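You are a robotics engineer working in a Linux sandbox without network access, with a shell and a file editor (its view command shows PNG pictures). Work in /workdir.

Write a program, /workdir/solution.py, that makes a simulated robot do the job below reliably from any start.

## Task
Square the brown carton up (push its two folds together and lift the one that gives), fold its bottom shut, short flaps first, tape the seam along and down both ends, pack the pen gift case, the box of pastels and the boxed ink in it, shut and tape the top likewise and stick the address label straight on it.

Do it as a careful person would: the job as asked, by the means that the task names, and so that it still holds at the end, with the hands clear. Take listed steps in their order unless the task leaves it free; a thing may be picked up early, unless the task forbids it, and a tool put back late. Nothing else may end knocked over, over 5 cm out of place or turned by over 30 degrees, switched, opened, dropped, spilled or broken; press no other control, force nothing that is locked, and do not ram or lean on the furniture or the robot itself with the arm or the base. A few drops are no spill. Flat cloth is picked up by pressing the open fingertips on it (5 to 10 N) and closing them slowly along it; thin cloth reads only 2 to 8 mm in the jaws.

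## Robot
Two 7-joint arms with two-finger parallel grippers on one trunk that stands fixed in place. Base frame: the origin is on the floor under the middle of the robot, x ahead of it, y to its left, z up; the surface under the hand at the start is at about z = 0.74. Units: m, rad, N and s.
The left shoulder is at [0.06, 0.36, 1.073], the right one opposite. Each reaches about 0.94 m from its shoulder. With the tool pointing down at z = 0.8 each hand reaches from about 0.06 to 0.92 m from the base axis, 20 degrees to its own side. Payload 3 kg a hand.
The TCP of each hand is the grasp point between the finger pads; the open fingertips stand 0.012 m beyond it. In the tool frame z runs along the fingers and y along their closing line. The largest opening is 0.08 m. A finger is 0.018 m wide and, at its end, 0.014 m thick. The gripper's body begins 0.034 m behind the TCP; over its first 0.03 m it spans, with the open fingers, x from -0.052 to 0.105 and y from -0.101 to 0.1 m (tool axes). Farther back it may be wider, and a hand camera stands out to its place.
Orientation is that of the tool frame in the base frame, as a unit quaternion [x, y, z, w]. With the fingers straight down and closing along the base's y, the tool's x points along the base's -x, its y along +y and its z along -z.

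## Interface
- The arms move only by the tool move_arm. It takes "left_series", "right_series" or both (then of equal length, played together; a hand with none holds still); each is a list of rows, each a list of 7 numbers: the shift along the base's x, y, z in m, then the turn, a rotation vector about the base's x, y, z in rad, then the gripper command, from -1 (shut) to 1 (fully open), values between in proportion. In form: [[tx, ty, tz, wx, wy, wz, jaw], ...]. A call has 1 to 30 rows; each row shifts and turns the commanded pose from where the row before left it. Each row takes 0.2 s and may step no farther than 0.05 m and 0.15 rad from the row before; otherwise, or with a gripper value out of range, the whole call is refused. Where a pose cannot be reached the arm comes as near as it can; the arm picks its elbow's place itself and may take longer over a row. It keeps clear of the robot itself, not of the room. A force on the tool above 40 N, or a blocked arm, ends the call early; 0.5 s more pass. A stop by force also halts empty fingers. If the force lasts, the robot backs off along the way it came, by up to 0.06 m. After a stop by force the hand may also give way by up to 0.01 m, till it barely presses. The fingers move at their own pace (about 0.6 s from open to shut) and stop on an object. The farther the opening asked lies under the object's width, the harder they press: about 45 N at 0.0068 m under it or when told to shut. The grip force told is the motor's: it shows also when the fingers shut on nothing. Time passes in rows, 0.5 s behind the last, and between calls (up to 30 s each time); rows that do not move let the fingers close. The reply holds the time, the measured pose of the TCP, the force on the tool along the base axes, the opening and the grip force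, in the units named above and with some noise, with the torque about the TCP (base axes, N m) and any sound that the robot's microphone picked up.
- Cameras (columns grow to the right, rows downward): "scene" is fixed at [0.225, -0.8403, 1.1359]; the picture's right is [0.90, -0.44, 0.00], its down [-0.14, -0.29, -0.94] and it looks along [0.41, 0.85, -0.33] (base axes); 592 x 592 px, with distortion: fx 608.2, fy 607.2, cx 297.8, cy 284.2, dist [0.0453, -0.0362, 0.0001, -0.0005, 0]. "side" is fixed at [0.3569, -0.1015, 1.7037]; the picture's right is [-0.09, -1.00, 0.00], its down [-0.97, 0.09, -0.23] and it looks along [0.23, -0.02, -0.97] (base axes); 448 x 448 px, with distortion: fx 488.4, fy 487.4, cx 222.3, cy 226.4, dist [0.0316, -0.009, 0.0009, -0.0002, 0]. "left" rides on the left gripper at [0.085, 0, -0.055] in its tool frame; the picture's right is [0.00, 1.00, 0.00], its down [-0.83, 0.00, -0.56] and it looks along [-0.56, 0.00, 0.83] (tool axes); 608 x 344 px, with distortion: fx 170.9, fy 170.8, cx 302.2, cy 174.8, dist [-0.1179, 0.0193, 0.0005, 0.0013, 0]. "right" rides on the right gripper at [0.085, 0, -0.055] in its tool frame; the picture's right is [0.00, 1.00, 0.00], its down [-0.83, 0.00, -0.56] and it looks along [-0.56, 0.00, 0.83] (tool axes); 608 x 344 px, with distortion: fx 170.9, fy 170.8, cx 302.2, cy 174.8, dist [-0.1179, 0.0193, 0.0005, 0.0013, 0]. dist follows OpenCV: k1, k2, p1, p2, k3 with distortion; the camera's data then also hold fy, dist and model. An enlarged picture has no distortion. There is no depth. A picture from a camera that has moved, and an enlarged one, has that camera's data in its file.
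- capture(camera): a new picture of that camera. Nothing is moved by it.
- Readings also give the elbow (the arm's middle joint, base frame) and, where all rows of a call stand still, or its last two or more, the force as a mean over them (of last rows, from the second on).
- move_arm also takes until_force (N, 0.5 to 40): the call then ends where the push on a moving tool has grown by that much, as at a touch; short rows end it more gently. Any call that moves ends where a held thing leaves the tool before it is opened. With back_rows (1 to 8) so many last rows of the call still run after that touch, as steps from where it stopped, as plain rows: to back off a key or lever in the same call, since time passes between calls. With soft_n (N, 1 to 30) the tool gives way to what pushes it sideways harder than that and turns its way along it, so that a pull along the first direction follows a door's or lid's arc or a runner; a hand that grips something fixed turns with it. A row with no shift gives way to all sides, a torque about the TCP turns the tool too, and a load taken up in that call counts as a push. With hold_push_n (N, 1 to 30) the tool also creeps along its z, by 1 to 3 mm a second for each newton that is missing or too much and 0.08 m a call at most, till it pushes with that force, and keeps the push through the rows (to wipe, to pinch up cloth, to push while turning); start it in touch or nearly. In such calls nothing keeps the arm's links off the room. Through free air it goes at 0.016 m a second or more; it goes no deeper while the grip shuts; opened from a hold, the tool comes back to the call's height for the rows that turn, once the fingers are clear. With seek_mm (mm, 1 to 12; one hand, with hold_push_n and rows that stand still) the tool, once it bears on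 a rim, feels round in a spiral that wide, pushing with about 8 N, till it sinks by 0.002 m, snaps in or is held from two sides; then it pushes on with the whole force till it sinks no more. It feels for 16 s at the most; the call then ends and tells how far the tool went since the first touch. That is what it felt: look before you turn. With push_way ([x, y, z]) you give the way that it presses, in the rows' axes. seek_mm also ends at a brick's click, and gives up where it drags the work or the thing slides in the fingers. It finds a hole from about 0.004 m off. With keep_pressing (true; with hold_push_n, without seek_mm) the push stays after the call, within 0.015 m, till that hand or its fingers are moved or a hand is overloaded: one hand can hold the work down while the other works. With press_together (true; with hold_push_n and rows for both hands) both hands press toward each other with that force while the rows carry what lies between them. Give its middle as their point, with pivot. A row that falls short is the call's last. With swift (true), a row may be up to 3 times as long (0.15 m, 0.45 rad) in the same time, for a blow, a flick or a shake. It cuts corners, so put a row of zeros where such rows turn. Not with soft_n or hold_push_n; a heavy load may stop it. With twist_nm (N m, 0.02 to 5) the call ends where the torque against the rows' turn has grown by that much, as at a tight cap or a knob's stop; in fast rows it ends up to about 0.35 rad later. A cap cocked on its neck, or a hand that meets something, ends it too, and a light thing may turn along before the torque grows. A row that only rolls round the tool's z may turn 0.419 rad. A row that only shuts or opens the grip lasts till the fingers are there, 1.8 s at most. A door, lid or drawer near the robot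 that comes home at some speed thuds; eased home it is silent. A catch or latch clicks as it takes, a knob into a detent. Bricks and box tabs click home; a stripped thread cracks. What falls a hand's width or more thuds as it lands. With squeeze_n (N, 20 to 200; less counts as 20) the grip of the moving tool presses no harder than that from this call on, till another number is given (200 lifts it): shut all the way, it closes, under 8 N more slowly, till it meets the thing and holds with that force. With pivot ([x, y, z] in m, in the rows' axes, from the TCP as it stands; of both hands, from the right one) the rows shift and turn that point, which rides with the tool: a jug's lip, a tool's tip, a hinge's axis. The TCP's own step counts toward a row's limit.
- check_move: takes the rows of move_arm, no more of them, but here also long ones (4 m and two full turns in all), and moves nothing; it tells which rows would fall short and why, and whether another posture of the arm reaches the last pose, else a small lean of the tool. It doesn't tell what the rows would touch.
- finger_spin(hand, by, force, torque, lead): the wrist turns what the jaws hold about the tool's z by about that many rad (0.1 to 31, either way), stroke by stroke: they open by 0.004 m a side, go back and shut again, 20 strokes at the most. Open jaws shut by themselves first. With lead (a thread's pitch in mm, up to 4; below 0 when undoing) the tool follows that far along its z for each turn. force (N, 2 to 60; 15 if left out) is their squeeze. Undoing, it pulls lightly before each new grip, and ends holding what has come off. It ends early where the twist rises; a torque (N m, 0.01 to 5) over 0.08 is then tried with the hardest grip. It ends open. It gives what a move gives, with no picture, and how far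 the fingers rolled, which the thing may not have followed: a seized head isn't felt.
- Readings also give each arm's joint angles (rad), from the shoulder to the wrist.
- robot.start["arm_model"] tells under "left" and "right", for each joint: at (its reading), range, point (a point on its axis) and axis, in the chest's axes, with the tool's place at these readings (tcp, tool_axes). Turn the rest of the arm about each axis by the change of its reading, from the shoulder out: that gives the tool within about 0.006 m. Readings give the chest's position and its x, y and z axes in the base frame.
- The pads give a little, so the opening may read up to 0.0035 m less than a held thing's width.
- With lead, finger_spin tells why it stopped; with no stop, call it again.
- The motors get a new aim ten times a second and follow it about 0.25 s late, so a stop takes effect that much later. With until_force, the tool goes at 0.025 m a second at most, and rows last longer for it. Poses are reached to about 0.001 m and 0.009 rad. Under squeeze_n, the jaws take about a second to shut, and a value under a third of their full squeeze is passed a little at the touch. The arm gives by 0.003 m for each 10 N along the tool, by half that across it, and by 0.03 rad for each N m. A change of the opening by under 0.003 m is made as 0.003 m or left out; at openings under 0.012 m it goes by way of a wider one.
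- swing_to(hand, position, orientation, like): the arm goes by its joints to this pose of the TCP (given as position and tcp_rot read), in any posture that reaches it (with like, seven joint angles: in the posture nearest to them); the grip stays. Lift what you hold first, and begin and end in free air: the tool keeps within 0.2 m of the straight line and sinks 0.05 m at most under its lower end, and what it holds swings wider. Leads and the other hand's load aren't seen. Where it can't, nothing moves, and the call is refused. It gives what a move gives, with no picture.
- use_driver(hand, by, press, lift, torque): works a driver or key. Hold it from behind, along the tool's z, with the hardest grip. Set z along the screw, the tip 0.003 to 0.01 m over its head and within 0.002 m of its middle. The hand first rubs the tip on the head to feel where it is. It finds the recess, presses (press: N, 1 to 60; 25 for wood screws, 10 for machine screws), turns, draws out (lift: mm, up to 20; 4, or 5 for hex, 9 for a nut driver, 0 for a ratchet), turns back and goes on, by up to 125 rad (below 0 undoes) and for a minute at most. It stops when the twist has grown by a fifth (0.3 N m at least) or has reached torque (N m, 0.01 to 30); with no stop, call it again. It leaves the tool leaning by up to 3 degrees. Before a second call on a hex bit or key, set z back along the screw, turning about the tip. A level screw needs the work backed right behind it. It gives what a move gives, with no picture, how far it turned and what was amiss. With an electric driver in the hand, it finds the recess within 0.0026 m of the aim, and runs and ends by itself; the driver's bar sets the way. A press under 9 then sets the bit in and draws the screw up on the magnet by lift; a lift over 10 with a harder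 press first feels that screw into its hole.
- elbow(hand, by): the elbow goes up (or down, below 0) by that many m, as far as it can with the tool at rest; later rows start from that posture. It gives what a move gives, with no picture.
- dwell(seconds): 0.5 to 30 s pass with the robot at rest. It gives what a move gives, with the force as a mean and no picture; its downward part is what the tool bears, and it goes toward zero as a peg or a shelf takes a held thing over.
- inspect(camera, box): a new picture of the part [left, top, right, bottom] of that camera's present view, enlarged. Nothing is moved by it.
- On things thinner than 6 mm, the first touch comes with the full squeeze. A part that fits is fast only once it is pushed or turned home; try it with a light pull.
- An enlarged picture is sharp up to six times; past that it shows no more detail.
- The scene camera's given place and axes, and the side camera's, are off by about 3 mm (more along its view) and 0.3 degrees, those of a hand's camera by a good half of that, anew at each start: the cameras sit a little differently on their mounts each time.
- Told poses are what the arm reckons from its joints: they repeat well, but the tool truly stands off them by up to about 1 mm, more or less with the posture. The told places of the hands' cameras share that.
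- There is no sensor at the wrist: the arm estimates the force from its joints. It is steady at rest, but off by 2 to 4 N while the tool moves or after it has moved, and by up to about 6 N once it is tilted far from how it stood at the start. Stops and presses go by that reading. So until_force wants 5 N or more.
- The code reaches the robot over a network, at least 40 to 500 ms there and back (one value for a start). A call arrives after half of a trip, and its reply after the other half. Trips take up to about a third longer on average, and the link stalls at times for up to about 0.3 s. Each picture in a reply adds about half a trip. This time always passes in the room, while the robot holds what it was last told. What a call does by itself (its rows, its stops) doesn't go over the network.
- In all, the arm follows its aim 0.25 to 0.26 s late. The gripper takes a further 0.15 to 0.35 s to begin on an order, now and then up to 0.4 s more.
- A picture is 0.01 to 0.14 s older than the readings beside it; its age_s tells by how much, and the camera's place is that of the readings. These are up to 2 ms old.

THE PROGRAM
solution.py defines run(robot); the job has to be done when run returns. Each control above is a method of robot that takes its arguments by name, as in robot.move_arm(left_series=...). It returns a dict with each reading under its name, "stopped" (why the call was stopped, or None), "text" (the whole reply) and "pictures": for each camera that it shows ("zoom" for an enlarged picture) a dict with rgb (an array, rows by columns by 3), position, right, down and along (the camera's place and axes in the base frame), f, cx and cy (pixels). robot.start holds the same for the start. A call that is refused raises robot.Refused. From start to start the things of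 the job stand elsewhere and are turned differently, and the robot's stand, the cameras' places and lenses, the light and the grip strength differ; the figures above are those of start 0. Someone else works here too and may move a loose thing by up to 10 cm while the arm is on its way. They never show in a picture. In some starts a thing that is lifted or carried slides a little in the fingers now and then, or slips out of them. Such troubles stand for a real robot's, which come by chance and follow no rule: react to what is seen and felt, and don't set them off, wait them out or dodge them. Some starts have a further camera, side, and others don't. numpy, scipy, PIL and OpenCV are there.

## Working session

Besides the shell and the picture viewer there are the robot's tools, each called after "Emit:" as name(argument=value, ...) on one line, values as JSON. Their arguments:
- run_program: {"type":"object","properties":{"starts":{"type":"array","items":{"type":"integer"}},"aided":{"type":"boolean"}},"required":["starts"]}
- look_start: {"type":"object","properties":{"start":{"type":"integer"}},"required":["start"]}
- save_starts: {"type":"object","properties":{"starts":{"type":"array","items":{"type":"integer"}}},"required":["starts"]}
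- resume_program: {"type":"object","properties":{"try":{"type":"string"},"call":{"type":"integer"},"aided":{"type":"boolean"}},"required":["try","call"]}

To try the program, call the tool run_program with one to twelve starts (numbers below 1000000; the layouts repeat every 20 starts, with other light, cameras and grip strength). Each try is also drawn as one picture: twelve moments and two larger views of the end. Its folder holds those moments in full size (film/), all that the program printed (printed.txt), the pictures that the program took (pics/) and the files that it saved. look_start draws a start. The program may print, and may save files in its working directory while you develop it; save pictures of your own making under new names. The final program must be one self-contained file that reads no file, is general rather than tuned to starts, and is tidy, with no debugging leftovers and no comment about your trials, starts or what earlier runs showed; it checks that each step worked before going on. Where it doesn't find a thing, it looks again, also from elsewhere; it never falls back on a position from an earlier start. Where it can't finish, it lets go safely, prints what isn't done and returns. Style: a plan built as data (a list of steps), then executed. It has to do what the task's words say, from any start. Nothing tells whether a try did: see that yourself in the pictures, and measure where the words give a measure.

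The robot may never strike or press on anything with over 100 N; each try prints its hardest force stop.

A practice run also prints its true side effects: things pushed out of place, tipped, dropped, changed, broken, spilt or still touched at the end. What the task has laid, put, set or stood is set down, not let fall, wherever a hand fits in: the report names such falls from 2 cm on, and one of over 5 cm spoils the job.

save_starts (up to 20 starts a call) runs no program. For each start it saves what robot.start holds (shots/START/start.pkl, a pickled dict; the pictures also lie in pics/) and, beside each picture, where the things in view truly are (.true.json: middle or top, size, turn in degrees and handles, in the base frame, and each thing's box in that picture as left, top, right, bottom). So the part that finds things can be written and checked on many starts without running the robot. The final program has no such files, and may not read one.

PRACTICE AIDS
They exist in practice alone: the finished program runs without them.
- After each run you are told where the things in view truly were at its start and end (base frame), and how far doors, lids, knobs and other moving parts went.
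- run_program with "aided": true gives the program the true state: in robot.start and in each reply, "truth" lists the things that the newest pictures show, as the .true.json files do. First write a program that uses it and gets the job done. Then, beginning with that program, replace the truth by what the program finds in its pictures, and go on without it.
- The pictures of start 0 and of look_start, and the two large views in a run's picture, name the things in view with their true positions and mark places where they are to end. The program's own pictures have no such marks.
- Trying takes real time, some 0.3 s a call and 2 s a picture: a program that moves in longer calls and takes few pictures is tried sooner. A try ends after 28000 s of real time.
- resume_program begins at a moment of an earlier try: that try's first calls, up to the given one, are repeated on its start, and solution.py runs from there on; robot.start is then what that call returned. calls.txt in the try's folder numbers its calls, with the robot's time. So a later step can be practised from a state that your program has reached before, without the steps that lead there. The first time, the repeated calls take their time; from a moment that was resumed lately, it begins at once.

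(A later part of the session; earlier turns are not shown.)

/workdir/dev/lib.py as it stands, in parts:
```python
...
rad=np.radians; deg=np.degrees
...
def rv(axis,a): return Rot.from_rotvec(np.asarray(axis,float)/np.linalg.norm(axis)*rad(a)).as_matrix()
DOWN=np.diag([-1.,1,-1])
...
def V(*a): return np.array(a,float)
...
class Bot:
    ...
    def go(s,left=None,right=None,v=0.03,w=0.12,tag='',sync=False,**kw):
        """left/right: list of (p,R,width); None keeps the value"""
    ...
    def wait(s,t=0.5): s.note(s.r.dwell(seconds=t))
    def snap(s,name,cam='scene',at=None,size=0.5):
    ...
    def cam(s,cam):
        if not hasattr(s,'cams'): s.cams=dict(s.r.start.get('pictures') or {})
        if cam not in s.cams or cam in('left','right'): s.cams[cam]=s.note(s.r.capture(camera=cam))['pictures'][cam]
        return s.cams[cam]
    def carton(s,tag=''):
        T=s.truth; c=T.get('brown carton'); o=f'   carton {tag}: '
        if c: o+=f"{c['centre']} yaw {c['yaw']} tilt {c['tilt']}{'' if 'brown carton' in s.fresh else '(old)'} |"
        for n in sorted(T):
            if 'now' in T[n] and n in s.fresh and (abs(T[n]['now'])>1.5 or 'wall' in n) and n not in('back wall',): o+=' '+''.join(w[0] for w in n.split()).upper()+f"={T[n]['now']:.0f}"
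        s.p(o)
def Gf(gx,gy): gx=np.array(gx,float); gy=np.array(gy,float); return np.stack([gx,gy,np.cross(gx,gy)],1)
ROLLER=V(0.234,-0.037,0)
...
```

View /workdir/tmp/v.png

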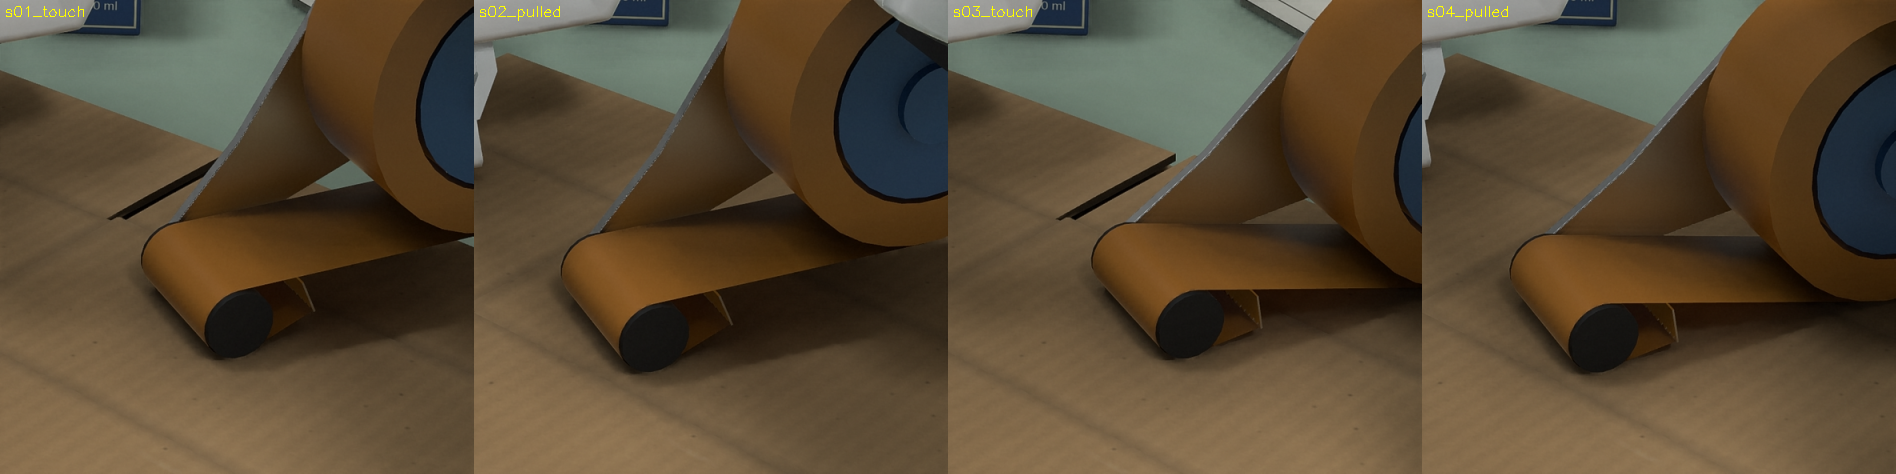

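```bash
cd /workdir; ls; ls dev runs shots | head -80; cat dev/lib.py
```

```text
dev
pics
runs
shots
solution.py
start0
tmp
dev:
__pycache__
arm.py
lib.py
ortho.py
see
tile.py

runs:
002_start9
003_start1
003_start14
003_start5
003_start6
004_start9
005_start9
006_start9
007_start9
008_start13
009_start13
010_start13
011_start13
012_start13
013_start13
014_start13

shots:
0
1
10
11
12
13
14
15
16
17
18
19
2
3
4
5
6
7
8
9
import numpy as np, json, time, cv2
from PIL import Image
from scipy.spatial.transform import Rotation as Rot
from ortho import project, ortho
np.set_printoptions(precision=4,suppress=True,linewidth=200)
rad=np.radians; deg=np.degrees
X,Y,Z=np.eye(3)
def rv(axis,a): return Rot.from_rotvec(np.asarray(axis,float)/np.linalg.norm(axis)*rad(a)).as_matrix()
DOWN=np.diag([-1.,1,-1])
def tool(z,x):
    z=np.asarray(z,float); z=z/np.linalg.norm(z); x=np.asarray(x,float); x=x-z*(x@z); x/=np.linalg.norm(x)
    return np.stack([x,np.cross(z,x),z],1)
def down(yaw): return rv(Z,yaw)@DOWN
def V(*a): return np.array(a,float)
def jaw(w): return float(np.clip(w/0.04-1,-1,1))
class Bot:
    def __init__(s,robot):
        s.r=robot; s.log=open('log.txt','w'); s.n=0; s.last=robot.start; s.truth={}
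        s.note(robot.start)
        if 'left_position' not in robot.start: s.note(robot.dwell(seconds=0.5))
        s.cmd={h:s.pose(h) for h in ('left','right')}
        s.w={h:(s.last[h+'_opening'] if s.last[h+'_grasp_force']<5 else 0.0) for h in ('left','right')}
    def p(s,*a): print(*a,file=s.log,flush=True)
    def note(s,r):
        if 'left_position' in r: s.last=r
        s.fresh=set()
        for t in r.get('truth') or []: s.truth[t['name'].replace('brown carton ','')]=t; s.fresh.add(t['name'].replace('brown carton ',''))
        return r
    def pose(s,h): return np.array(s.last[h+'_position']), Rot.from_quat(s.last[h+'_tcp_rot']).as_matrix()
    def force(s,h): return np.array(s.last[h+'_contact_force'])
    def go(s,left=None,right=None,v=0.03,w=0.12,tag='',sync=False,**kw):
        """left/right: list of (p,R,width); None keeps the value"""
        ways={h:(x if isinstance(x,list) else [x]) for h,x in (('left',left),('right',right)) if x is not None}
        if sync:
            for h in ways: s.cmd[h]=s.pose(h)
        cur={h:s.cmd[h]+(s.w[h],) for h in ways}; rows={h:[] for h in ways}; poses={h:[] for h in ways}
        for i in range(max(len(x) for x in ways.values())):
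            seg={}; n=1
            for h,x in ways.items():
                g=x[min(i,len(x)-1)]; g=tuple(g)+(None,)*(3-len(g)); g=tuple(c if a is None else a for a,c in zip(g,cur[h]))
                d=np.asarray(g[0])-cur[h][0]; a=Rot.from_matrix(g[1]@cur[h][1].T).as_rotvec()
                n=max(n,int(np.ceil(np.linalg.norm(d)/v-1e-6)),int(np.ceil(np.linalg.norm(a)/w-1e-6))); seg[h]=(d,a,g)
            for h,(d,a,g) in seg.items():
                for k in range(1,n+1):
                    rows[h].append([*map(float,d/n),*map(float,a/n),jaw(g[2])])
                    poses[h].append((cur[h][0]+d*k/n,Rot.from_rotvec(a*k/n).as_matrix()@cur[h][1],g[2]))
                cur[h]=(np.asarray(g[0],float),g[1],g[2])
        N=len(next(iter(rows.values())))
        for i in range(0,N,30):
            r=s.note(s.r.move_arm(**{h+'_series':x[i:i+30] for h,x in rows.items()},**kw))
            for h in ways:
                g=poses[h][min(i+29,N-1)]; s.cmd[h]=g[:2]; s.w[h]=g[2]
            if r['stopped'] or 'hold_push_n' in kw or 'soft_n' in kw:
                for h in ways: s.cmd[h]=s.pose(h)
            if r['stopped']: break
        s.show(tag,ways); return r
    def show(s,tag,hands=('left','right')):
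        r=s.last; o=f"[{r['time_s']:.0f}] {tag}"
        for h in hands:
            p,R=s.pose(h); e=p-s.cmd[h][0]; ea=deg(Rot.from_matrix(R@s.cmd[h][1].T).magnitude())
            o+=f" | {h[0].upper()} {p.round(3)} e{(e*1000).round(1)} {ea:.1f}d F{s.force(h).round(1)} o{r[h+'_opening']*1000:.1f}/{r[h+'_grasp_force']:.0f}"
        if r['stopped']: o+=' STOP '+str(r['stopped']).replace('the force on the tool','F').replace('stopped in ','')[:48]
        for k in r:
            if 'sound' in k or 'hear' in k: o+=f' {k}:{r[k]}'
        s.p(o)
    def grip(s,h,w,n=4,**kw):
        r=s.note(s.r.move_arm(**{h+'_series':[[0,0,0,0,0,0,jaw(w)]]*n},**kw)); s.w[h]=w; s.show('grip',[h]); return r
    def wait(s,t=0.5): s.note(s.r.dwell(seconds=t))
    def snap(s,name,cam='scene',at=None,size=0.5):
        if at is None:
            r=s.note(s.r.capture(camera=cam)); p=r['pictures'][cam]
        else:
            c=s.cam(cam); uv,z=project(c,at); h=size*c['f']/z/2; H,W=c['rgb'].shape[:2]; h=min(h,min(H,W)/2-1)
            u=np.clip(uv[0],h,W-h); v=np.clip(uv[1],h,H-h)
            r=s.note(s.r.inspect(camera=cam,box=[int(u-h),int(v-h),int(u+h),int(v+h)])); p=r['pictures']['zoom']
        s.n+=1; f=f's{s.n:02d}_{name}'; Image.fromarray(p['rgb']).save(f+'.png')
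        json.dump({k:(v.tolist() if hasattr(v,'tolist') else v) for k,v in p.items() if k!='rgb'},open(f+'.json','w'))
        return p
    def cam(s,cam):
        if not hasattr(s,'cams'): s.cams=dict(s.r.start.get('pictures') or {})
        if cam not in s.cams or cam in('left','right'): s.cams[cam]=s.note(s.r.capture(camera=cam))['pictures'][cam]
        return s.cams[cam]
    def carton(s,tag=''):
        T=s.truth; c=T.get('brown carton'); o=f'   carton {tag}: '
        if c: o+=f"{c['centre']} yaw {c['yaw']} tilt {c['tilt']}{'' if 'brown carton' in s.fresh else '(old)'} |"
        for n in sorted(T):
            if 'now' in T[n] and n in s.fresh and (abs(T[n]['now'])>1.5 or 'wall' in n) and n not in('back wall',): o+=' '+''.join(w[0] for w in n.split()).upper()+f"={T[n]['now']:.0f}"
        s.p(o)
def Gf(gx,gy): gx=np.array(gx,float); gy=np.array(gy,float); return np.stack([gx,gy,np.cross(gx,gy)],1)
ROLLER=V(0.234,-0.037,0)
def gun_true(b):
    g=b.truth['blue tape gun']; return V(*g['handles'][0]), g
```

```bash
cd /workdir; cat solution.py; cat dev/arm.py; cat dev/ortho.py; cat dev/see
```

```text
import sys; sys.path.insert(0,'/workdir/dev')
from lib import *
def run(robot):
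    b=Bot(robot); b.cam('scene')
    pt=V(0.055,0,0); Rt=DOWN
    def gun(r,lean):
        Rg=rv(Y,-lean)@Gf(-Z,X); return (V(*r)+Rg@(pt-ROLLER),Rg@Rt)
    for lean in (-25,-38):
        b.go(right=[gun((0.58,-0.40,0.80),lean/2),gun((0.58,-0.40,0.80),lean)],tag='lean')
        b.go(right=gun((0.58,-0.40,0.772),lean),v=0.02,tag='near')
        b.go(right=gun((0.58,-0.40,0.745),lean),v=0.003,until_force=6,tag='touch')
        b.go(right=(b.cmd['right'][0]-0.003*Z,),tag='press'); b.wait(1)
        b.snap('touch',at=V(0.59,-0.4,0.78),size=0.16)
        for i in range(2):
            b.go(right=(b.cmd['right'][0]-0.02*X,),v=0.005,tag='pull'); b.p(b.last['right_torque'],b.truth['blue tape gun']['centre'])
        b.snap('pulled',at=V(0.57,-0.4,0.78),size=0.16)
        if lean==-25: b.go(right=(b.cmd['right'][0]+0.02*Z,),v=0.005,tag='up')
import numpy as np, pickle
from scipy.spatial.transform import Rotation as Rot
def rod(a,t):
    K=np.array([[0,-a[2],a[1]],[a[2],0,-a[0]],[-a[1],a[0],0]]); return np.eye(3)+np.sin(t)*K+(1-np.cos(t))*K@K
class Arm:
    def __init__(s,m,chest):
        s.q0=np.array(m['at']); s.lim=np.array(m['range']); s.pt=np.array(m['point'])+chest; s.ax=np.array(m['axis']); s.ax/=np.linalg.norm(s.ax,axis=1)[:,None]
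        s.tcp=np.array(m['tcp'])+chest; s.R0=Rot.from_matrix(np.array(m['tool_axes']).T).as_matrix()
    def fk(s,q):
        R=np.eye(3); t=np.zeros(3); P=[];A=[]
        for i in range(7):
            P.append(R@s.pt[i]+t); A.append(R@s.ax[i]); Ri=rod(s.ax[i],q[i]-s.q0[i])
            t=R@(s.pt[i]-Ri@s.pt[i])+t; R=R@Ri
        return R@s.tcp+t,R@s.R0,np.array(P),np.array(A)
    def ik(s,p,R,q,n=60,rest=None):
        q=np.array(q,float); mid=s.lim.mean(1); half=(s.lim[:,1]-s.lim[:,0])/2
        for it in range(n):
            x,Rx,P,A=s.fk(q); e=np.r_[p-x,0.3*Rot.from_matrix(R@Rx.T).as_rotvec()]
            J=np.vstack([np.cross(A,x-P).T,0.3*A.T]); Jp=J.T@np.linalg.inv(J@J.T+1e-4*np.eye(6))
            u=(q-mid)/half; g=-0.6*u**7/half
            g[2]-=0.03*q[2]
            dq=Jp@e+(np.eye(7)-Jp@J)@g*(it<n-6); dq*=min(1,0.3/np.abs(dq).max())
            q=np.clip(q+dq,s.lim[:,0],s.lim[:,1])
            if np.abs(dq).max()<2e-3 and np.linalg.norm(e)<1e-3: break
        x,Rx,P,A=s.fk(q); err=np.linalg.norm(np.r_[p-x,0.3*Rot.from_matrix(R@Rx.T).as_rotvec()])
        return q,err,np.minimum(q-s.lim[:,0],s.lim[:,1]-q).min()
    def track(s,q,poses):
        out=[]
        for p,R in poses:
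            x,Rx,_,_=s.fk(q); a=Rot.from_matrix(R@Rx.T).as_rotvec(); n=int(max(np.linalg.norm(p-x)/0.06,np.linalg.norm(a)/0.25))+1
            worst=9
            for k in range(1,n+1):
                q,e,m=s.ik(x+(p-x)*k/n,Rot.from_rotvec(a*k/n).as_matrix()@Rx,q,25 if k<n else 60); worst=min(worst,m)
            out.append((q,e,worst))
        return out
def arms(start=0):
    d=pickle.load(open(f'/workdir/shots/{start}/start.pkl','rb'))
    return {h:Arm(d['arm_model'][h],np.array(d['chest position'])) for h in('left','right')}
import json, numpy as np, cv2
from PIL import Image
def load(f):
    c=json.load(open(f[:-4]+'.json')); c={k:(np.array(v) if isinstance(v,list) else v) for k,v in c.items()}
    c['rgb']=np.array(Image.open(f).convert('RGB')); return c
def project(c,P):
    d=np.asarray(P,float)-c['position']; z=d@c['along']; x=d@c['right']/z; y=d@c['down']/z
    if 'dist' in c:
        k1,k2,p1,p2,k3=c['dist']; r=x*x+y*y; g=1+k1*r+k2*r*r+k3*r**3
        x,y=x*g+2*p1*x*y+p2*(r+2*x*x), y*g+p1*(r+2*y*y)+2*p2*x*y
    return np.stack([c['cx']+c['f']*x, c['cy']+c.get('fy',c['f'])*y],-1), z
def ortho(c,o,ex,ey,xr,yr,res,grid=0.01):
    xs=np.arange(xr[0],xr[1],res); ys=np.arange(yr[1],yr[0],-res)
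    X,Y=np.meshgrid(xs,ys); P=np.array(o)+X[...,None]*np.array(ex)+Y[...,None]*np.array(ey)
    uv,z=project(c,P); uv[z<=0]=-10
    im=cv2.remap(c['rgb'],uv[...,0].astype('f4'),uv[...,1].astype('f4'),cv2.INTER_CUBIC)
    if grid:
        for gx in np.arange(np.ceil(xr[0]/grid),xr[1]/grid):
            for gy in np.arange(np.ceil(yr[0]/grid),yr[1]/grid):
                u=int(round((gx*grid-xr[0])/res)); v=int(round((yr[1]-gy*grid)/res))
                big=gx%5==0 and gy%5==0
                cv2.circle(im,(u,v),2 if big else 1,(255,0,0) if big else (255,255,0),-1)
                if big: cv2.putText(im,f'{gx*grid*1000:.0f},{gy*grid*1000:.0f}',(u+3,v-3),0,0.35,(255,0,255),1)
    return im
#!/bin/bash
# see [cols] [scale] [run]
R=${3:-$(ls -d /workdir/runs/* | tail -1)}
echo $R; cut -c1-260 $R/log.txt; grep -A12 Traceback $R/printed.txt
ls $R/s[0-9]*.png >/dev/null 2>&1 && python3 /workdir/dev/tile.py /workdir/tmp/v.png ${1:-4} ${2:-0.75} $R/s[0-9]*.png
```

View /workdir/start0/pics/000_scene.png

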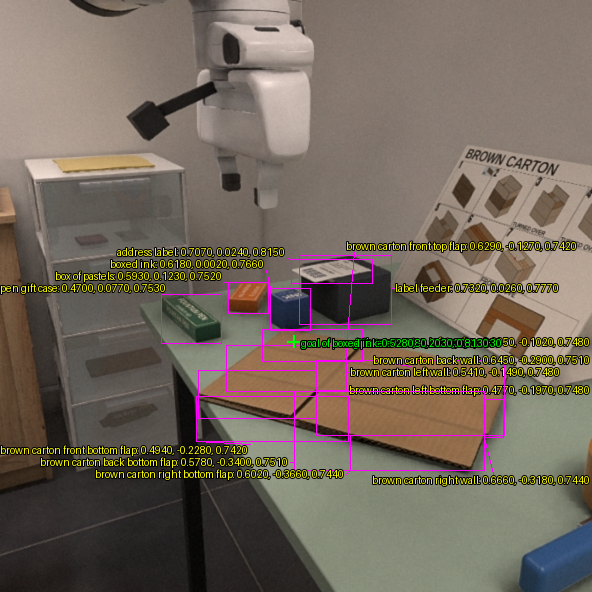

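```bash
cd /workdir; ls runs/012_start13 runs/014_start13 pics tmp | head -120; cat runs/012_start13/log.txt | cut -c1-250; cat runs/012_start13/calls.txt | head -50; ls shots/13 shots/13/pics
```

```text
pics:

runs/012_start13:
calls.txt
film
film.png
log.txt
pics
printed.txt
s01_arc.json
s01_arc.png
s02_rel.json
s02_rel.png
solution.py

runs/014_start13:
calls.txt
film
film.png
log.txt
pics
printed.txt
s01_touch.json
s01_touch.png
s02_pulled.json
s02_pulled.png
s03_touch.json
s03_touch.png
s04_pulled.json
s04_pulled.png
solution.py

tmp:
m_right.png
m_scene.png
m_side.png
mont.py
ortho.py
tile.py
v.png
[4]  | L [ 0.474 -0.204  0.875] e[ 0.6  0.8 -0.5] 0.2d F[-2.1  1.1  0.8] o49.9/0 | R [ 0.633 -0.546  0.876] e[-0.2  0.7  0.6] 0.4d F[-0.2 -0.7  0.7] o49.9/0
[6]  | L [ 0.475 -0.204  0.757] e[ 0.8  0.5 -0.6] 0.1d F[-2.7  0.4  0.8] o49.9/0 | R [ 0.634 -0.546  0.756] e[0.2 0.5 0.4] 0.4d F[ 1.4 -0.4  1.3] o49.9/0
[7]  | L [ 0.474 -0.204  0.753] e[0. 0. 0.] 0.0d F[-2.   0.7  2.2] o49.9/0 STOP row 4 (left hand): F changed by as much as was a
[8] in | L [ 0.478 -0.208  0.754] e[-1.9  6.1  0.2] 0.8d F[-11.9  20.7   7.9] o49.9/0 | R [ 0.63  -0.545  0.758] e[ 1.8 -8.6  2.4] 0.4d F[ 10.  -20.6   0.1] o49.9/0
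[11] up | R [ 0.63  -0.542  0.778] e[ 1.6 -6.2  2.6] 0.3d F[  7.4 -15.1   1.2] o49.9/0
   carton : [0.524, -0.314, 0.742] yaw -65.0 tilt 0 | LW=11 RW=11
[12] ease | L [ 0.477 -0.208  0.754] e[-0.1  1.5  0.3] 0.2d F[-3.5  7.5  3.5] o49.9/0 | R [ 0.631 -0.542  0.776] e[ 0.6 -1.8  1. ] 0.3d F[ 3.6 -5.3  0.5] o49.9/0
   carton : [0.524, -0.314, 0.742] yaw -65.0 tilt 0 | LW=10 RW=10
[13] arc20 | R [ 0.628 -0.539  0.801] e[ 0.6 -4.1  2.1] 0.1d F[  4.9 -10.    1.4] o49.9/0
[13]  | L [ 0.477 -0.208  0.753] e[-0.9  2.3  0.1] 0.3d F[-6.1 10.   4.1] o49.9/0
   carton : [0.523, -0.314, 0.748] yaw -65.0 tilt 4 | LW=12 RW=12
[15] arc30 | R [ 0.623 -0.528  0.823] e[-0.4 -2.1  1.7] 0.1d F[ 3.5 -5.1  0.1] o49.9/1
[15]  | L [ 0.476 -0.208  0.754] e[-1.   2.2  0.2] 0.3d F[-6.3  8.8  3.9] o49.9/0
   carton : [0.523, -0.314, 0.742] yaw -65.0 tilt 0 | LW=31 RW=31
[16] arc40 | R [ 0.618 -0.515  0.843] e[ 0.2 -2.2  1.9] 0.1d F[ 3.1 -6.7  2.9] o49.9/0
[16]  | L [ 0.476 -0.208  0.754] e[-1.   2.2  0.2] 0.3d F[-5.7  9.3  3.3] o49.9/0
   carton : [0.523, -0.315, 0.742] yaw -65.0 tilt 0 | LW=41 RW=41
[18] arc50 | R [ 0.611 -0.499  0.861] e[ 0.7 -1.9  2.7] 0.1d F[ 2.4 -7.2  4.7] o50.2/0
[18]  | L [ 0.476 -0.208  0.754] e[-1.   2.2  0.2] 0.4d F[-5.7  9.1  3.2] o49.9/0
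   carton : [0.524, -0.315, 0.742] yaw -65.0 tilt 0 | LW=52 RW=52
[20] off | R [ 0.622 -0.523  0.858] e[-0.8  1.  -0.3] 0.4d F[1.4 0.  0.4] o49.9/0
   carton : [0.524, -0.317, 0.742] yaw -65.0 tilt 0 | LW=15 RW=15
   carton : [0.524, -0.317, 0.742] yaw -65.0 tilt 0 | LW=15 RW=15
1 4.0 s move_arm
2 5.7 s move_arm
3 7.2 s move_arm
4 8.5 s move_arm
5 11.1 s move_arm
6 12.0 s move_arm
7 13.4 s move_arm
8 14.7 s move_arm
9 16.1 s move_arm
10 17.5 s move_arm
11 17.5 s inspect
12 19.5 s move_arm
13 23.0 s dwell
14 23.1 s inspect
shots/13:
pics
start.pkl

shots/13/pics:
000_left.json
000_left.png
000_left.true.json
000_right.json
000_right.png
000_right.true.json
000_scene.json
000_scene.png
000_scene.true.json
000_side.json
000_side.png
000_side.true.json
```

```bash
cd /workdir; dev/see 2 1.0 runs/014_start13; cat runs/013_start13/solution.py; cat runs/013_start13/calls.txt; cat runs/012_start13/solution.py
```

```text
runs/014_start13
[28] lean | R [ 0.69  -0.4    0.947] e[0.5 0.  0.2] 0.3d F[-1.1  0.  -3.3] o22.1/30
[29] near | R [ 0.689 -0.4    0.918] e[ 0.  -0.3 -0.1] 0.3d F[-0.6 -0.2 -2.7] o22.1/30
[30] touch | R [ 0.689 -0.4    0.911] e[0. 0. 0.] 0.0d F[-1.6 -0.3 -1.4] o22.1/30 STOP row 5 (right hand): F changed by as much as was 
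[31] press | R [ 0.69 -0.4   0.91] e[0.4 0.2 1.8] 0.5d F[-1.2 -0.3  3.4] o22.1/30
[34] pull | R [ 0.67  -0.4    0.909] e[0.2 0.5 1.2] 0.8d F[-0.8  0.4  3.3] o22.1/30
[-0.06, 0.37, -0.3] [0.668, -0.399, 0.868]
[36] pull | R [ 0.65  -0.4    0.909] e[0.1 0.  1. ] 0.7d F[-0.9 -0.2  2.5] o22.1/30
[0.05, 0.32, -0.2] [0.648, -0.399, 0.868]
[37] up | R [ 0.649 -0.4    0.928] e[-0.5 -0.2  0.2] 0.5d F[-1.6  0.2 -3.5] o22.1/30
[39] lean | R [ 0.719 -0.399  0.918] e[-0.4  0.6  0.2] 0.7d F[-2.  -0.7 -2.9] o22.1/30
[40] near | R [ 0.72  -0.4    0.891] e[0.1 0.1 0.6] 0.6d F[-1.5 -1.2 -3.1] o22.1/30
[42] touch | R [ 0.72  -0.4    0.882] e[0. 0. 0.] 0.0d F[-1.2  0.3 -2. ] o22.1/30 STOP row 5 (right hand): F changed by as much as was 
[42] press | R [ 0.72  -0.4    0.882] e[0.3 0.3 2.4] 0.2d F[-0.3  0.4  4.5] o21.8/30
[45] pull | R [ 0.699 -0.4    0.881] e[-0.7  0.2  1.7] 0.2d F[-0.3  0.4  2.9] o22.1/30
[-0.09, 0.27, -0.21] [0.689, -0.399, 0.842]
[47] pull | R [ 0.679 -0.4    0.88 ] e[-0.4  0.3  1.1] 0.2d F[-0.5 -0.3  3.1] o22.1/30
[-0.1, 0.36, -0.19] [0.669, -0.399, 0.841]
import sys; sys.path.insert(0,'/workdir/dev')
from lib import *
def run(robot):
    b=Bot(robot)
    b.go(right=(V(.45,-.6,.98),DOWN,0.06),left=(V(.45,-.1,1.0),DOWN,0.04))
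    b.snap('gun','right')
    h,g=gun_true(b); Rg=rv(Z,g['yaw']); pt=V(0.055,0,0); Rt=DOWN
    b.go(right=[(h+Rg@pt+0.06*Z,Rg@Rt),(h+Rg@pt,)],v=0.02,tag='at')
    b.grip('right',0); b.wait(); f0=b.force('right'); b.p(b.last['right_torque'])
    b.go(right=(h+Rg@pt+0.1*Z,),v=0.015,tag='lift'); b.wait(1); b.p(b.last['right_mean force'],b.last['right_torque'],b.truth['blue tape gun'])
    def gun(r,lean):
        Rg=rv(Y,-lean)@Gf(-Z,X); return (V(*r)+Rg@(pt-ROLLER),Rg@Rt)
    b.go(right=[(V(.52,-.62,1.02),),gun((0.64,-0.37,0.82),0)],tag='up'); b.wait(1); b.p(b.last['right_mean force'],b.last['right_torque'],b.truth['blue tape gun'])
    b.go(left=[(V(.5,-.24,.85),tool(V(0,-.5,-1),-Y)),(V(.5,-.27,.775),)],v=0.02)
    b.go(left=(V(.5,-.27,.75),),v=0.003,until_force=12,tag='hold')
    b.snap('before',at=V(0.6,-0.37,0.85),size=0.35)
    b.go(right=gun((0.64,-0.37,0.772),0),v=0.02,tag='near')
    b.go(right=gun((0.64,-0.37,0.745),0),v=0.003,until_force=8,tag='touch')
    b.snap('touch',at=V(0.6,-0.37,0.78),size=0.2)
    b.go(right=(b.cmd['right'][0]-0.002*Z,),tag='press')
    for i in range(4):
        b.go(right=(b.cmd['right'][0]-0.02*X,),v=0.005,tag='pull'); b.p(b.last['right_torque'],b.truth['blue tape gun']['centre'])
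    b.snap('pulled',at=V(0.6,-0.37,0.78),size=0.2)
    b.snap('pulled','left')
    b.p(b.last['text'][-300:],b.truth.keys())
1 2.6 s move_arm
2 2.6 s capture
3 5.9 s move_arm
4 7.9 s move_arm
5 8.9 s dwell
6 11.1 s move_arm
7 12.6 s dwell
8 18.2 s move_arm
9 19.7 s dwell
10 24.1 s move_arm
11 26.3 s move_arm
12 26.3 s inspect
13 27.7 s move_arm
14 29.4 s move_arm
15 29.4 s inspect
16 30.4 s move_arm
17 31.8 s move_arm
18 33.1 s move_arm
19 34.5 s move_arm
20 35.8 s move_arm
21 35.9 s inspect
22 36.1 s capture
import sys; sys.path.insert(0,'/workdir/dev')
from lib import *
def run(robot):
    b=Bot(robot)
    c=b.truth['brown carton']; C=V(*c['centre']); a=rad(c['yaw']); u=V(np.cos(a),np.sin(a),0); v=np.cross(Z,u)
    fl=C-0.105*u; fr=C+0.245*u
    RL=rv(v,-9)@tool(-Z,-u); RR=rv(v,-10)@tool(-Z,u)
    tipL=fl-0.014*u; tipL[2]=0.744; tipR=fr+0.014*u; tipR[2]=0.7435
    pL=tipL-0.012*RL[:,2]; pR=tipR-0.012*RR[:,2]
    b.go(left=(pL+V(0,0,.12),RL,0.05),right=(pR+V(0,0,.12),RR,0.05))
    b.go(left=(pL+0.002*Z,),right=(pR,),v=0.02)
    b.go(left=(pL-0.01*Z,),v=0.002,until_force=6)
    b.go(left=(b.cmd['left'][0]+0.012*u,),right=(pR-0.012*u,),v=0.003,tag='in')
    b.go(right=(b.cmd['right'][0]+0.02*Z,),v=0.002,tag='up'); b.carton()
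    if b.truth['left wall']['now']<3: return
    b.go(left=(b.cmd['left'][0]-0.005*u,),right=(b.cmd['right'][0]+0.005*u,),v=0.003,tag='ease'); b.carton()
    th0=b.truth['left wall']['now']; p0=b.cmd['right'][0].copy()
    def arc(th): return p0+0.14*((np.cos(rad(th))-np.cos(rad(th0)))*u+(np.sin(rad(th))-np.sin(rad(th0)))*Z)
    for th in (20,30,40,50):
        b.go(right=[(arc(th-5),),(arc(th),)],v=0.008,tag=f'arc{th}'); b.show('',['left']); b.carton()
    b.snap('arc',at=C+0.07*u+0.05*Z,size=0.5)
    b.go(right=(arc(50)+0.03*u,),v=0.005,tag='off'); b.carton()
    b.wait(3); b.carton()
    b.snap('rel',at=C+0.07*u+0.05*Z,size=0.5)
```

View /workdir/tmp/v.png

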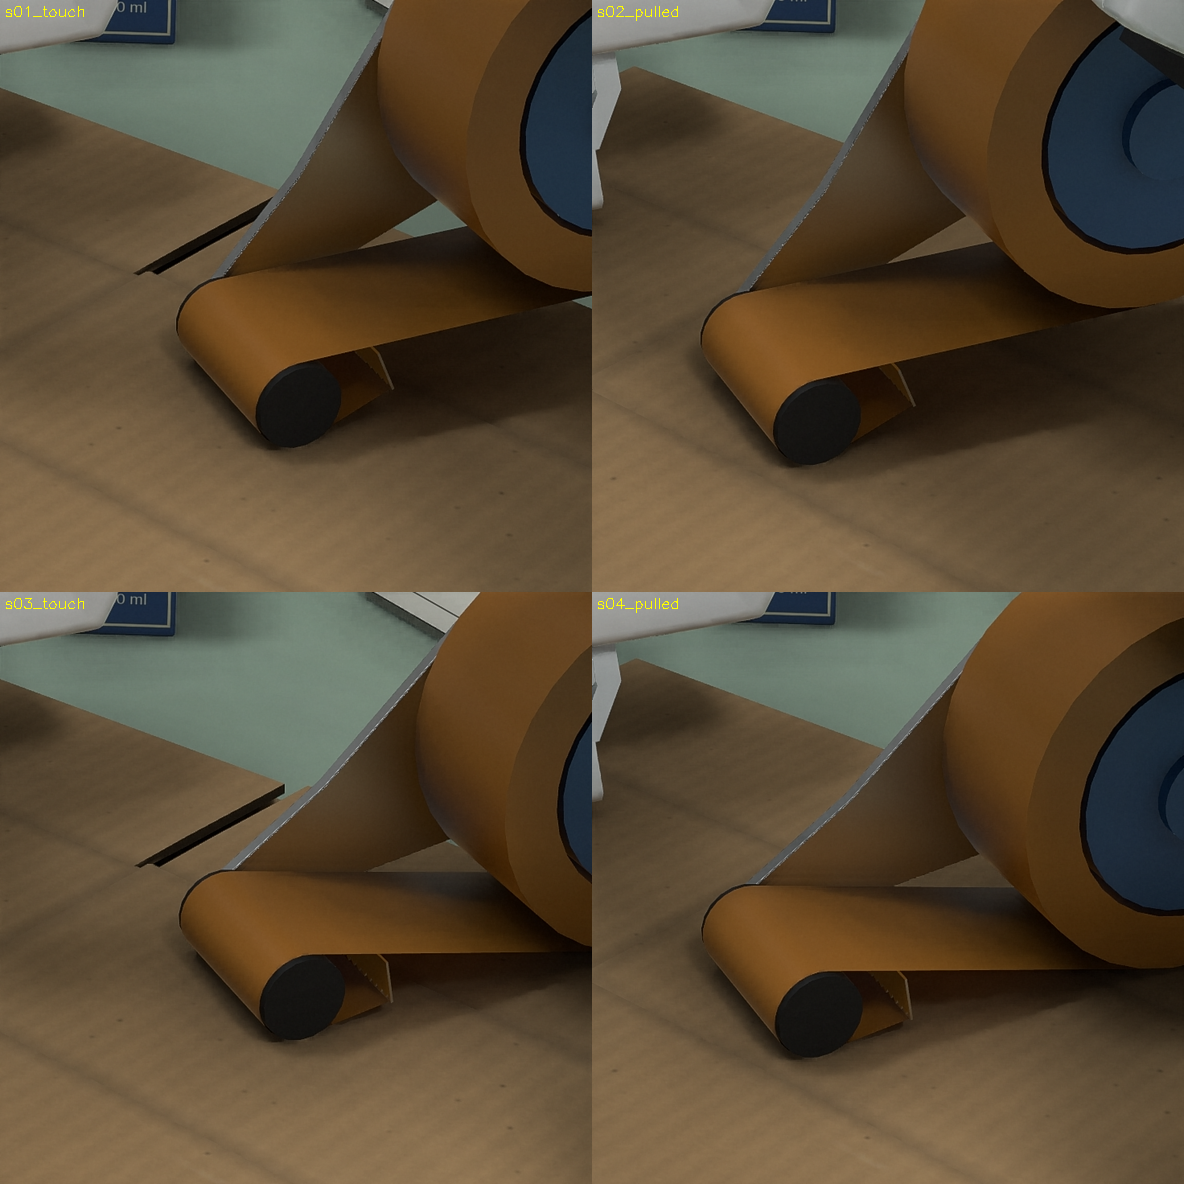

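```bash
cd /workdir; cat > solution.py <<'EOF'
import sys; sys.path.insert(0,'/workdir/dev')
from lib import *
def run(robot):
    b=Bot(robot); b.cam('scene')
    C=V(0.524,-0.314,0.742); a=rad(-65); u=V(np.cos(a),np.sin(a),0); v=np.cross(Z,u)
    pt=V(0.055,0,0); Rt=DOWN
    def gun(r,lean):
        Rg=rv(np.cross(Z,v),-lean)@Gf(-Z,v); return (V(*r)+Rg@(pt-ROLLER),Rg@Rt)
    b.go(left=(V(.45,.15,1.0),DOWN))
    P=C-0.035*u+0.03*v
    for F,lean in ((8,0),(20,0),(14,25)):
        b.go(right=[gun(P+0.07*Z,lean)],tag='lean')
        b.go(right=gun(P+0.03*Z,lean),v=0.02,tag='near')
        b.go(right=gun(P-0.01*Z,lean),v=0.003,until_force=6,tag='touch')
        b.go(right=(b.cmd['right'][0]-0.00035*F*Z,),tag='press'); b.wait(1)
        for i in range(3):
            b.go(right=(b.cmd['right'][0]-0.02*v,),v=0.005,tag='pull'); b.carton()
        b.snap('pulled',at=P+0.02*Z-0.03*v,size=0.25)
        b.go(right=(b.cmd['right'][0]+0.03*Z,),v=0.005,tag='up')
    b.snap('end',at=P+0.02*Z-0.03*v,size=0.25)
EOF
```

```text
(no output)
```

Emit:
resume_program(try="013_start13", call=9, aided=true)

```text
start 13: the program ran to its end; ended at 60 s after 33 calls; force stops 0; side effects: parcel gun is still touched; picture: runs/015_start13/film.png
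truly, at the start (base frame, m): brown carton middle [0.525, -0.314, 0.742], turned -65.0 degrees; pen gift case middle [0.425, -0.044, 0.753], turned -80.0 degrees; brown carton inside top [0.487, -0.331, 0.813], turned -65.0 degrees; box of pastels middle [0.574, -0.042, 0.752], turned 88.0 degrees; boxed ink middle [0.659, -0.128, 0.766], turned -26.0 degrees; address label middle [0.673, 0.021, 0.815], turned -101.0 degrees; label feeder middle [0.698, 0.016, 0.777], turned -101.0 degrees; brown carton left bottom flap middle [0.438, -0.315, 0.748], turned to 0.0 degrees (shut 90.0, open 0.0); brown carton front bottom flap middle [0.449, -0.349, 0.742], turned to 0.0 degrees (shut 90.0, open 0.0); brown carton left wall middle [0.511, -0.282, 0.748], turned to 2.0 degrees (shut 90.0, open 0.0); brown carton back bottom flap middle [0.507, -0.476, 0.751], turned to 0.0 degrees (shut 90.0, open 0.0); brown carton left top flap middle [0.583, -0.249, 0.748], turned to 0.0 degrees (shut 90.0, open 0.0); brown carton back wall middle [0.583, -0.441, 0.751], turned to 178.0 degrees (shut 90.0, open 0.0); brown carton front top flap middle [0.602, -0.279, 0.742], turned to 0.0 degrees (shut 90.0, open 0.0); brown carton right bottom flap middle [0.525, -0.506, 0.744], turned to -0.0 degrees (shut 90.0, open 0.0); brown carton right wall middle [0.598, -0.473, 0.744], turned to 2.0 degrees (shut 90.0, open 0.0)
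truly, at the end (base frame, m): brown carton middle [0.525, -0.314, 0.742], turned -65.0 degrees; pen gift case middle [0.425, -0.044, 0.753], turned -80.0 degrees; brown carton inside top [0.487, -0.332, 0.813], turned -65.0 degrees; box of pastels middle [0.574, -0.042, 0.752], turned 88.0 degrees; boxed ink middle [0.659, -0.128, 0.766], turned -26.0 degrees; address label middle [0.673, 0.021, 0.815], turned -101.0 degrees; blue tape gun middle [0.473, -0.298, 0.937], turned 25.0 degrees; brown carton left bottom flap middle [0.438, -0.315, 0.748], turned to 0.0 degrees (shut 90.0, open 0.0); brown carton front bottom flap middle [0.449, -0.349, 0.742], turned to 0.0 degrees (shut 90.0, open 0.0); brown carton left wall middle [0.511, -0.282, 0.748], turned to 2.0 degrees (shut 90.0, open 0.0); brown carton left top flap middle [0.583, -0.249, 0.748], turned to 0.0 degrees (shut 90.0, open 0.0); brown carton front top flap middle [0.601, -0.279, 0.742], turned to 0.0 degrees (shut 90.0, open 0.0); brown carton back bottom flap middle [0.507, -0.476, 0.751], turned to 0.0 degrees (shut 90.0, open 0.0); brown carton back wall middle [0.583, -0.441, 0.751], turned to 178.0 degrees (shut 90.0, open 0.0); brown carton right bottom flap middle [0.525, -0.507, 0.744], turned to -0.0 degrees (shut 90.0, open 0.0); brown carton right wall middle [0.598, -0.474, 0.744], turned to 2.0 degrees (shut 90.0, open 0.0)
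truly, parts that move: brown carton left bottom flap turns from 90 (shut) to 0 (open) degrees: 0 at the start, 0 to 0 on the way, 0 at the end; brown carton front bottom flap turns from 90 (shut) to 0 (open) degrees: 0 at the start, 0 to 0 on the way, 0 at the end; brown carton left wall turns from 90 (shut) to 0 (open) degrees: 2 at the start, 2 to 2 on the way, 2 at the end; brown carton back bottom flap turns from 90 (shut) to 0 (open) degrees: 0 at the start, 0 to 0 on the way, 0 at the end; brown carton left top flap turns from 90 (shut) to 0 (open) degrees: 0 at the start, 0 to 0 on the way, 0 at the end; brown carton back wall turns from 90 (shut) to 0 (open) degrees: 178 at the start, 178 to 178 on the way, 178 at the end; brown carton front top flap turns from 90 (shut) to 0 (open) degrees: 0 at the start, 0 to 0 on the way, 0 at the end; brown carton right bottom flap turns from 90 (shut) to 0 (open) degrees: -0 at the start, -0 to -0 on the way, -0 at the end
```

```bash
cd /workdir; dev/see 2 0.8
```

```text
/workdir/runs/015_start13
[22]  | L [0.45  0.149 0.999] e[ 0.3 -0.8 -1. ] 0.1d F[-3.   0.7  0.4] o40.1/0
[24] lean | R [ 0.57  -0.254  0.991] e[-0.4 -0.   0.4] 0.3d F[-1.3 -0.7 -4.7] o22.1/30
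[25] near | R [ 0.57  -0.254  0.951] e[-0.2  0.2 -0.1] 0.2d F[-1.3 -1.3 -2.9] o22.1/30
[27] touch | R [ 0.57  -0.254  0.94 ] e[0. 0. 0.] 0.0d F[-1.3 -1.1 -2.4] o22.1/30 STOP row 6 (right hand): F changed by as much as was 
[27] press | R [ 0.57  -0.254  0.94 ] e[0.  0.5 2.7] 0.3d F[-0.4 -0.8  6.6] o22.1/30
[30] pull | R [ 0.553 -0.261  0.94 ] e[0.8 1.4 2.8] 0.2d F[-0.1  0.   4.7] o22.1/29
   carton : [0.525, -0.314, 0.742] yaw -65.0 tilt 0 | LW=2
[32] pull | R [ 0.535 -0.27   0.94 ] e[0.6 0.8 2.7] 0.2d F[-0.9  0.9  4.5] o22.1/30
   carton : [0.525, -0.314, 0.742] yaw -65.0 tilt 0 | LW=2 RW=2
[33] pull | R [ 0.517 -0.278  0.94 ] e[1.  1.2 2.6] 0.3d F[0.3 0.9 4.2] o22.1/30
   carton : [0.525, -0.314, 0.742] yaw -65.0 tilt 0 | LW=2 RW=2
[35] up | R [ 0.515 -0.279  0.968] e[-0.7  0.2 -0.1] 0.3d F[-0.9  0.2 -4.9] o22.1/31
[36] lean | R [ 0.57  -0.253  0.991] e[-0.2  0.7 -0.1] 0.2d F[-1.2 -1.1 -3.4] o22.1/30
[37] near | R [ 0.57  -0.254  0.95 ] e[-0.4  0.2 -0.5] 0.0d F[-1.9 -0.5 -1.6] o22.1/31
[39] touch | R [ 0.57  -0.254  0.94 ] e[0. 0. 0.] 0.0d F[-2.7 -0.3 -1.9] o22.1/30 STOP row 6 (right hand): F changed by as much as was 
[40] press | R [ 0.571 -0.252  0.94 ] e[1.  1.6 7. ] 0.5d F[-1.6  0.3 15.7] o22.1/30
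[43] pull | R [ 0.553 -0.26   0.94 ] e[0.9 2.  7.1] 0.3d F[-0.3  1.9 16.3] o22.1/30
   carton : [0.525, -0.314, 0.742] yaw -65.0 tilt 0 | LW=2
[44] pull | R [ 0.535 -0.268  0.94 ] e[1.1 2.4 6.9] 0.2d F[ 0.6  0.7 16.8] o22.1/30
   carton : [0.525, -0.314, 0.742] yaw -65.0 tilt 0 | LW=2 RW=2
[45] pull | R [ 0.517 -0.277  0.94 ] e[1.2 2.6 6.9] 0.2d F[ 0.2  0.8 17.3] o22.1/30
   carton : [0.525, -0.314, 0.742] yaw -65.0 tilt 0 | LW=2 RW=2
[47] up | R [ 0.516 -0.279  0.964] e[0.4 0.1 0.3] 0.0d F[-1.4 -0.3 -3.4] o22.1/30
[49] lean | R [ 0.499 -0.287  0.99 ] e[0.5 0.6 0.3] 0.7d F[-1.6 -0.2 -4.4] o22.1/30
[50] near | R [ 0.499 -0.287  0.95 ] e[0.4 0.5 0. ] 0.4d F[-2.3 -0.6 -1.8] o22.1/30
[52] touch | R [ 0.499 -0.287  0.938] e[0. 0. 0.] 0.0d F[-0.8 -1.  -2.1] o22.1/30 STOP row 7 (right hand): F changed by as much as was 
[52] press | R [ 0.499 -0.286  0.937] e[0.1 0.7 4. ] 0.9d F[-2.1 -1.7  9.8] o22.1/30
[55] pull | R [ 0.482 -0.294  0.936] e[1.2 0.9 3.2] 1.6d F[0.3 0.4 8.8] o22.1/30
   carton : [0.525, -0.314, 0.742] yaw -65.0 tilt 0 | LW=2 RW=2
[57] pull | R [ 0.464 -0.303  0.936] e[1.2 1.1 3.1] 1.7d F[ 0.1 -0.9  9.4] o22.1/30
   carton : [0.525, -0.314, 0.742] yaw -65.0 tilt 0 | LW=2
[58] pull | R [ 0.445 -0.311  0.936] e[1.2 1.2 3.1] 1.8d F[ 0.  -0.4 11.4] o22.1/30
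   carton : [0.525, -0.314, 0.742] yaw -65.0 tilt 0 | LW=2 RW=2
[60] up | R [ 0.444 -0.312  0.963] e[0.1 0.1 0.2] 0.2d F[-1.2 -0.9 -4.2] o22.1/30
```

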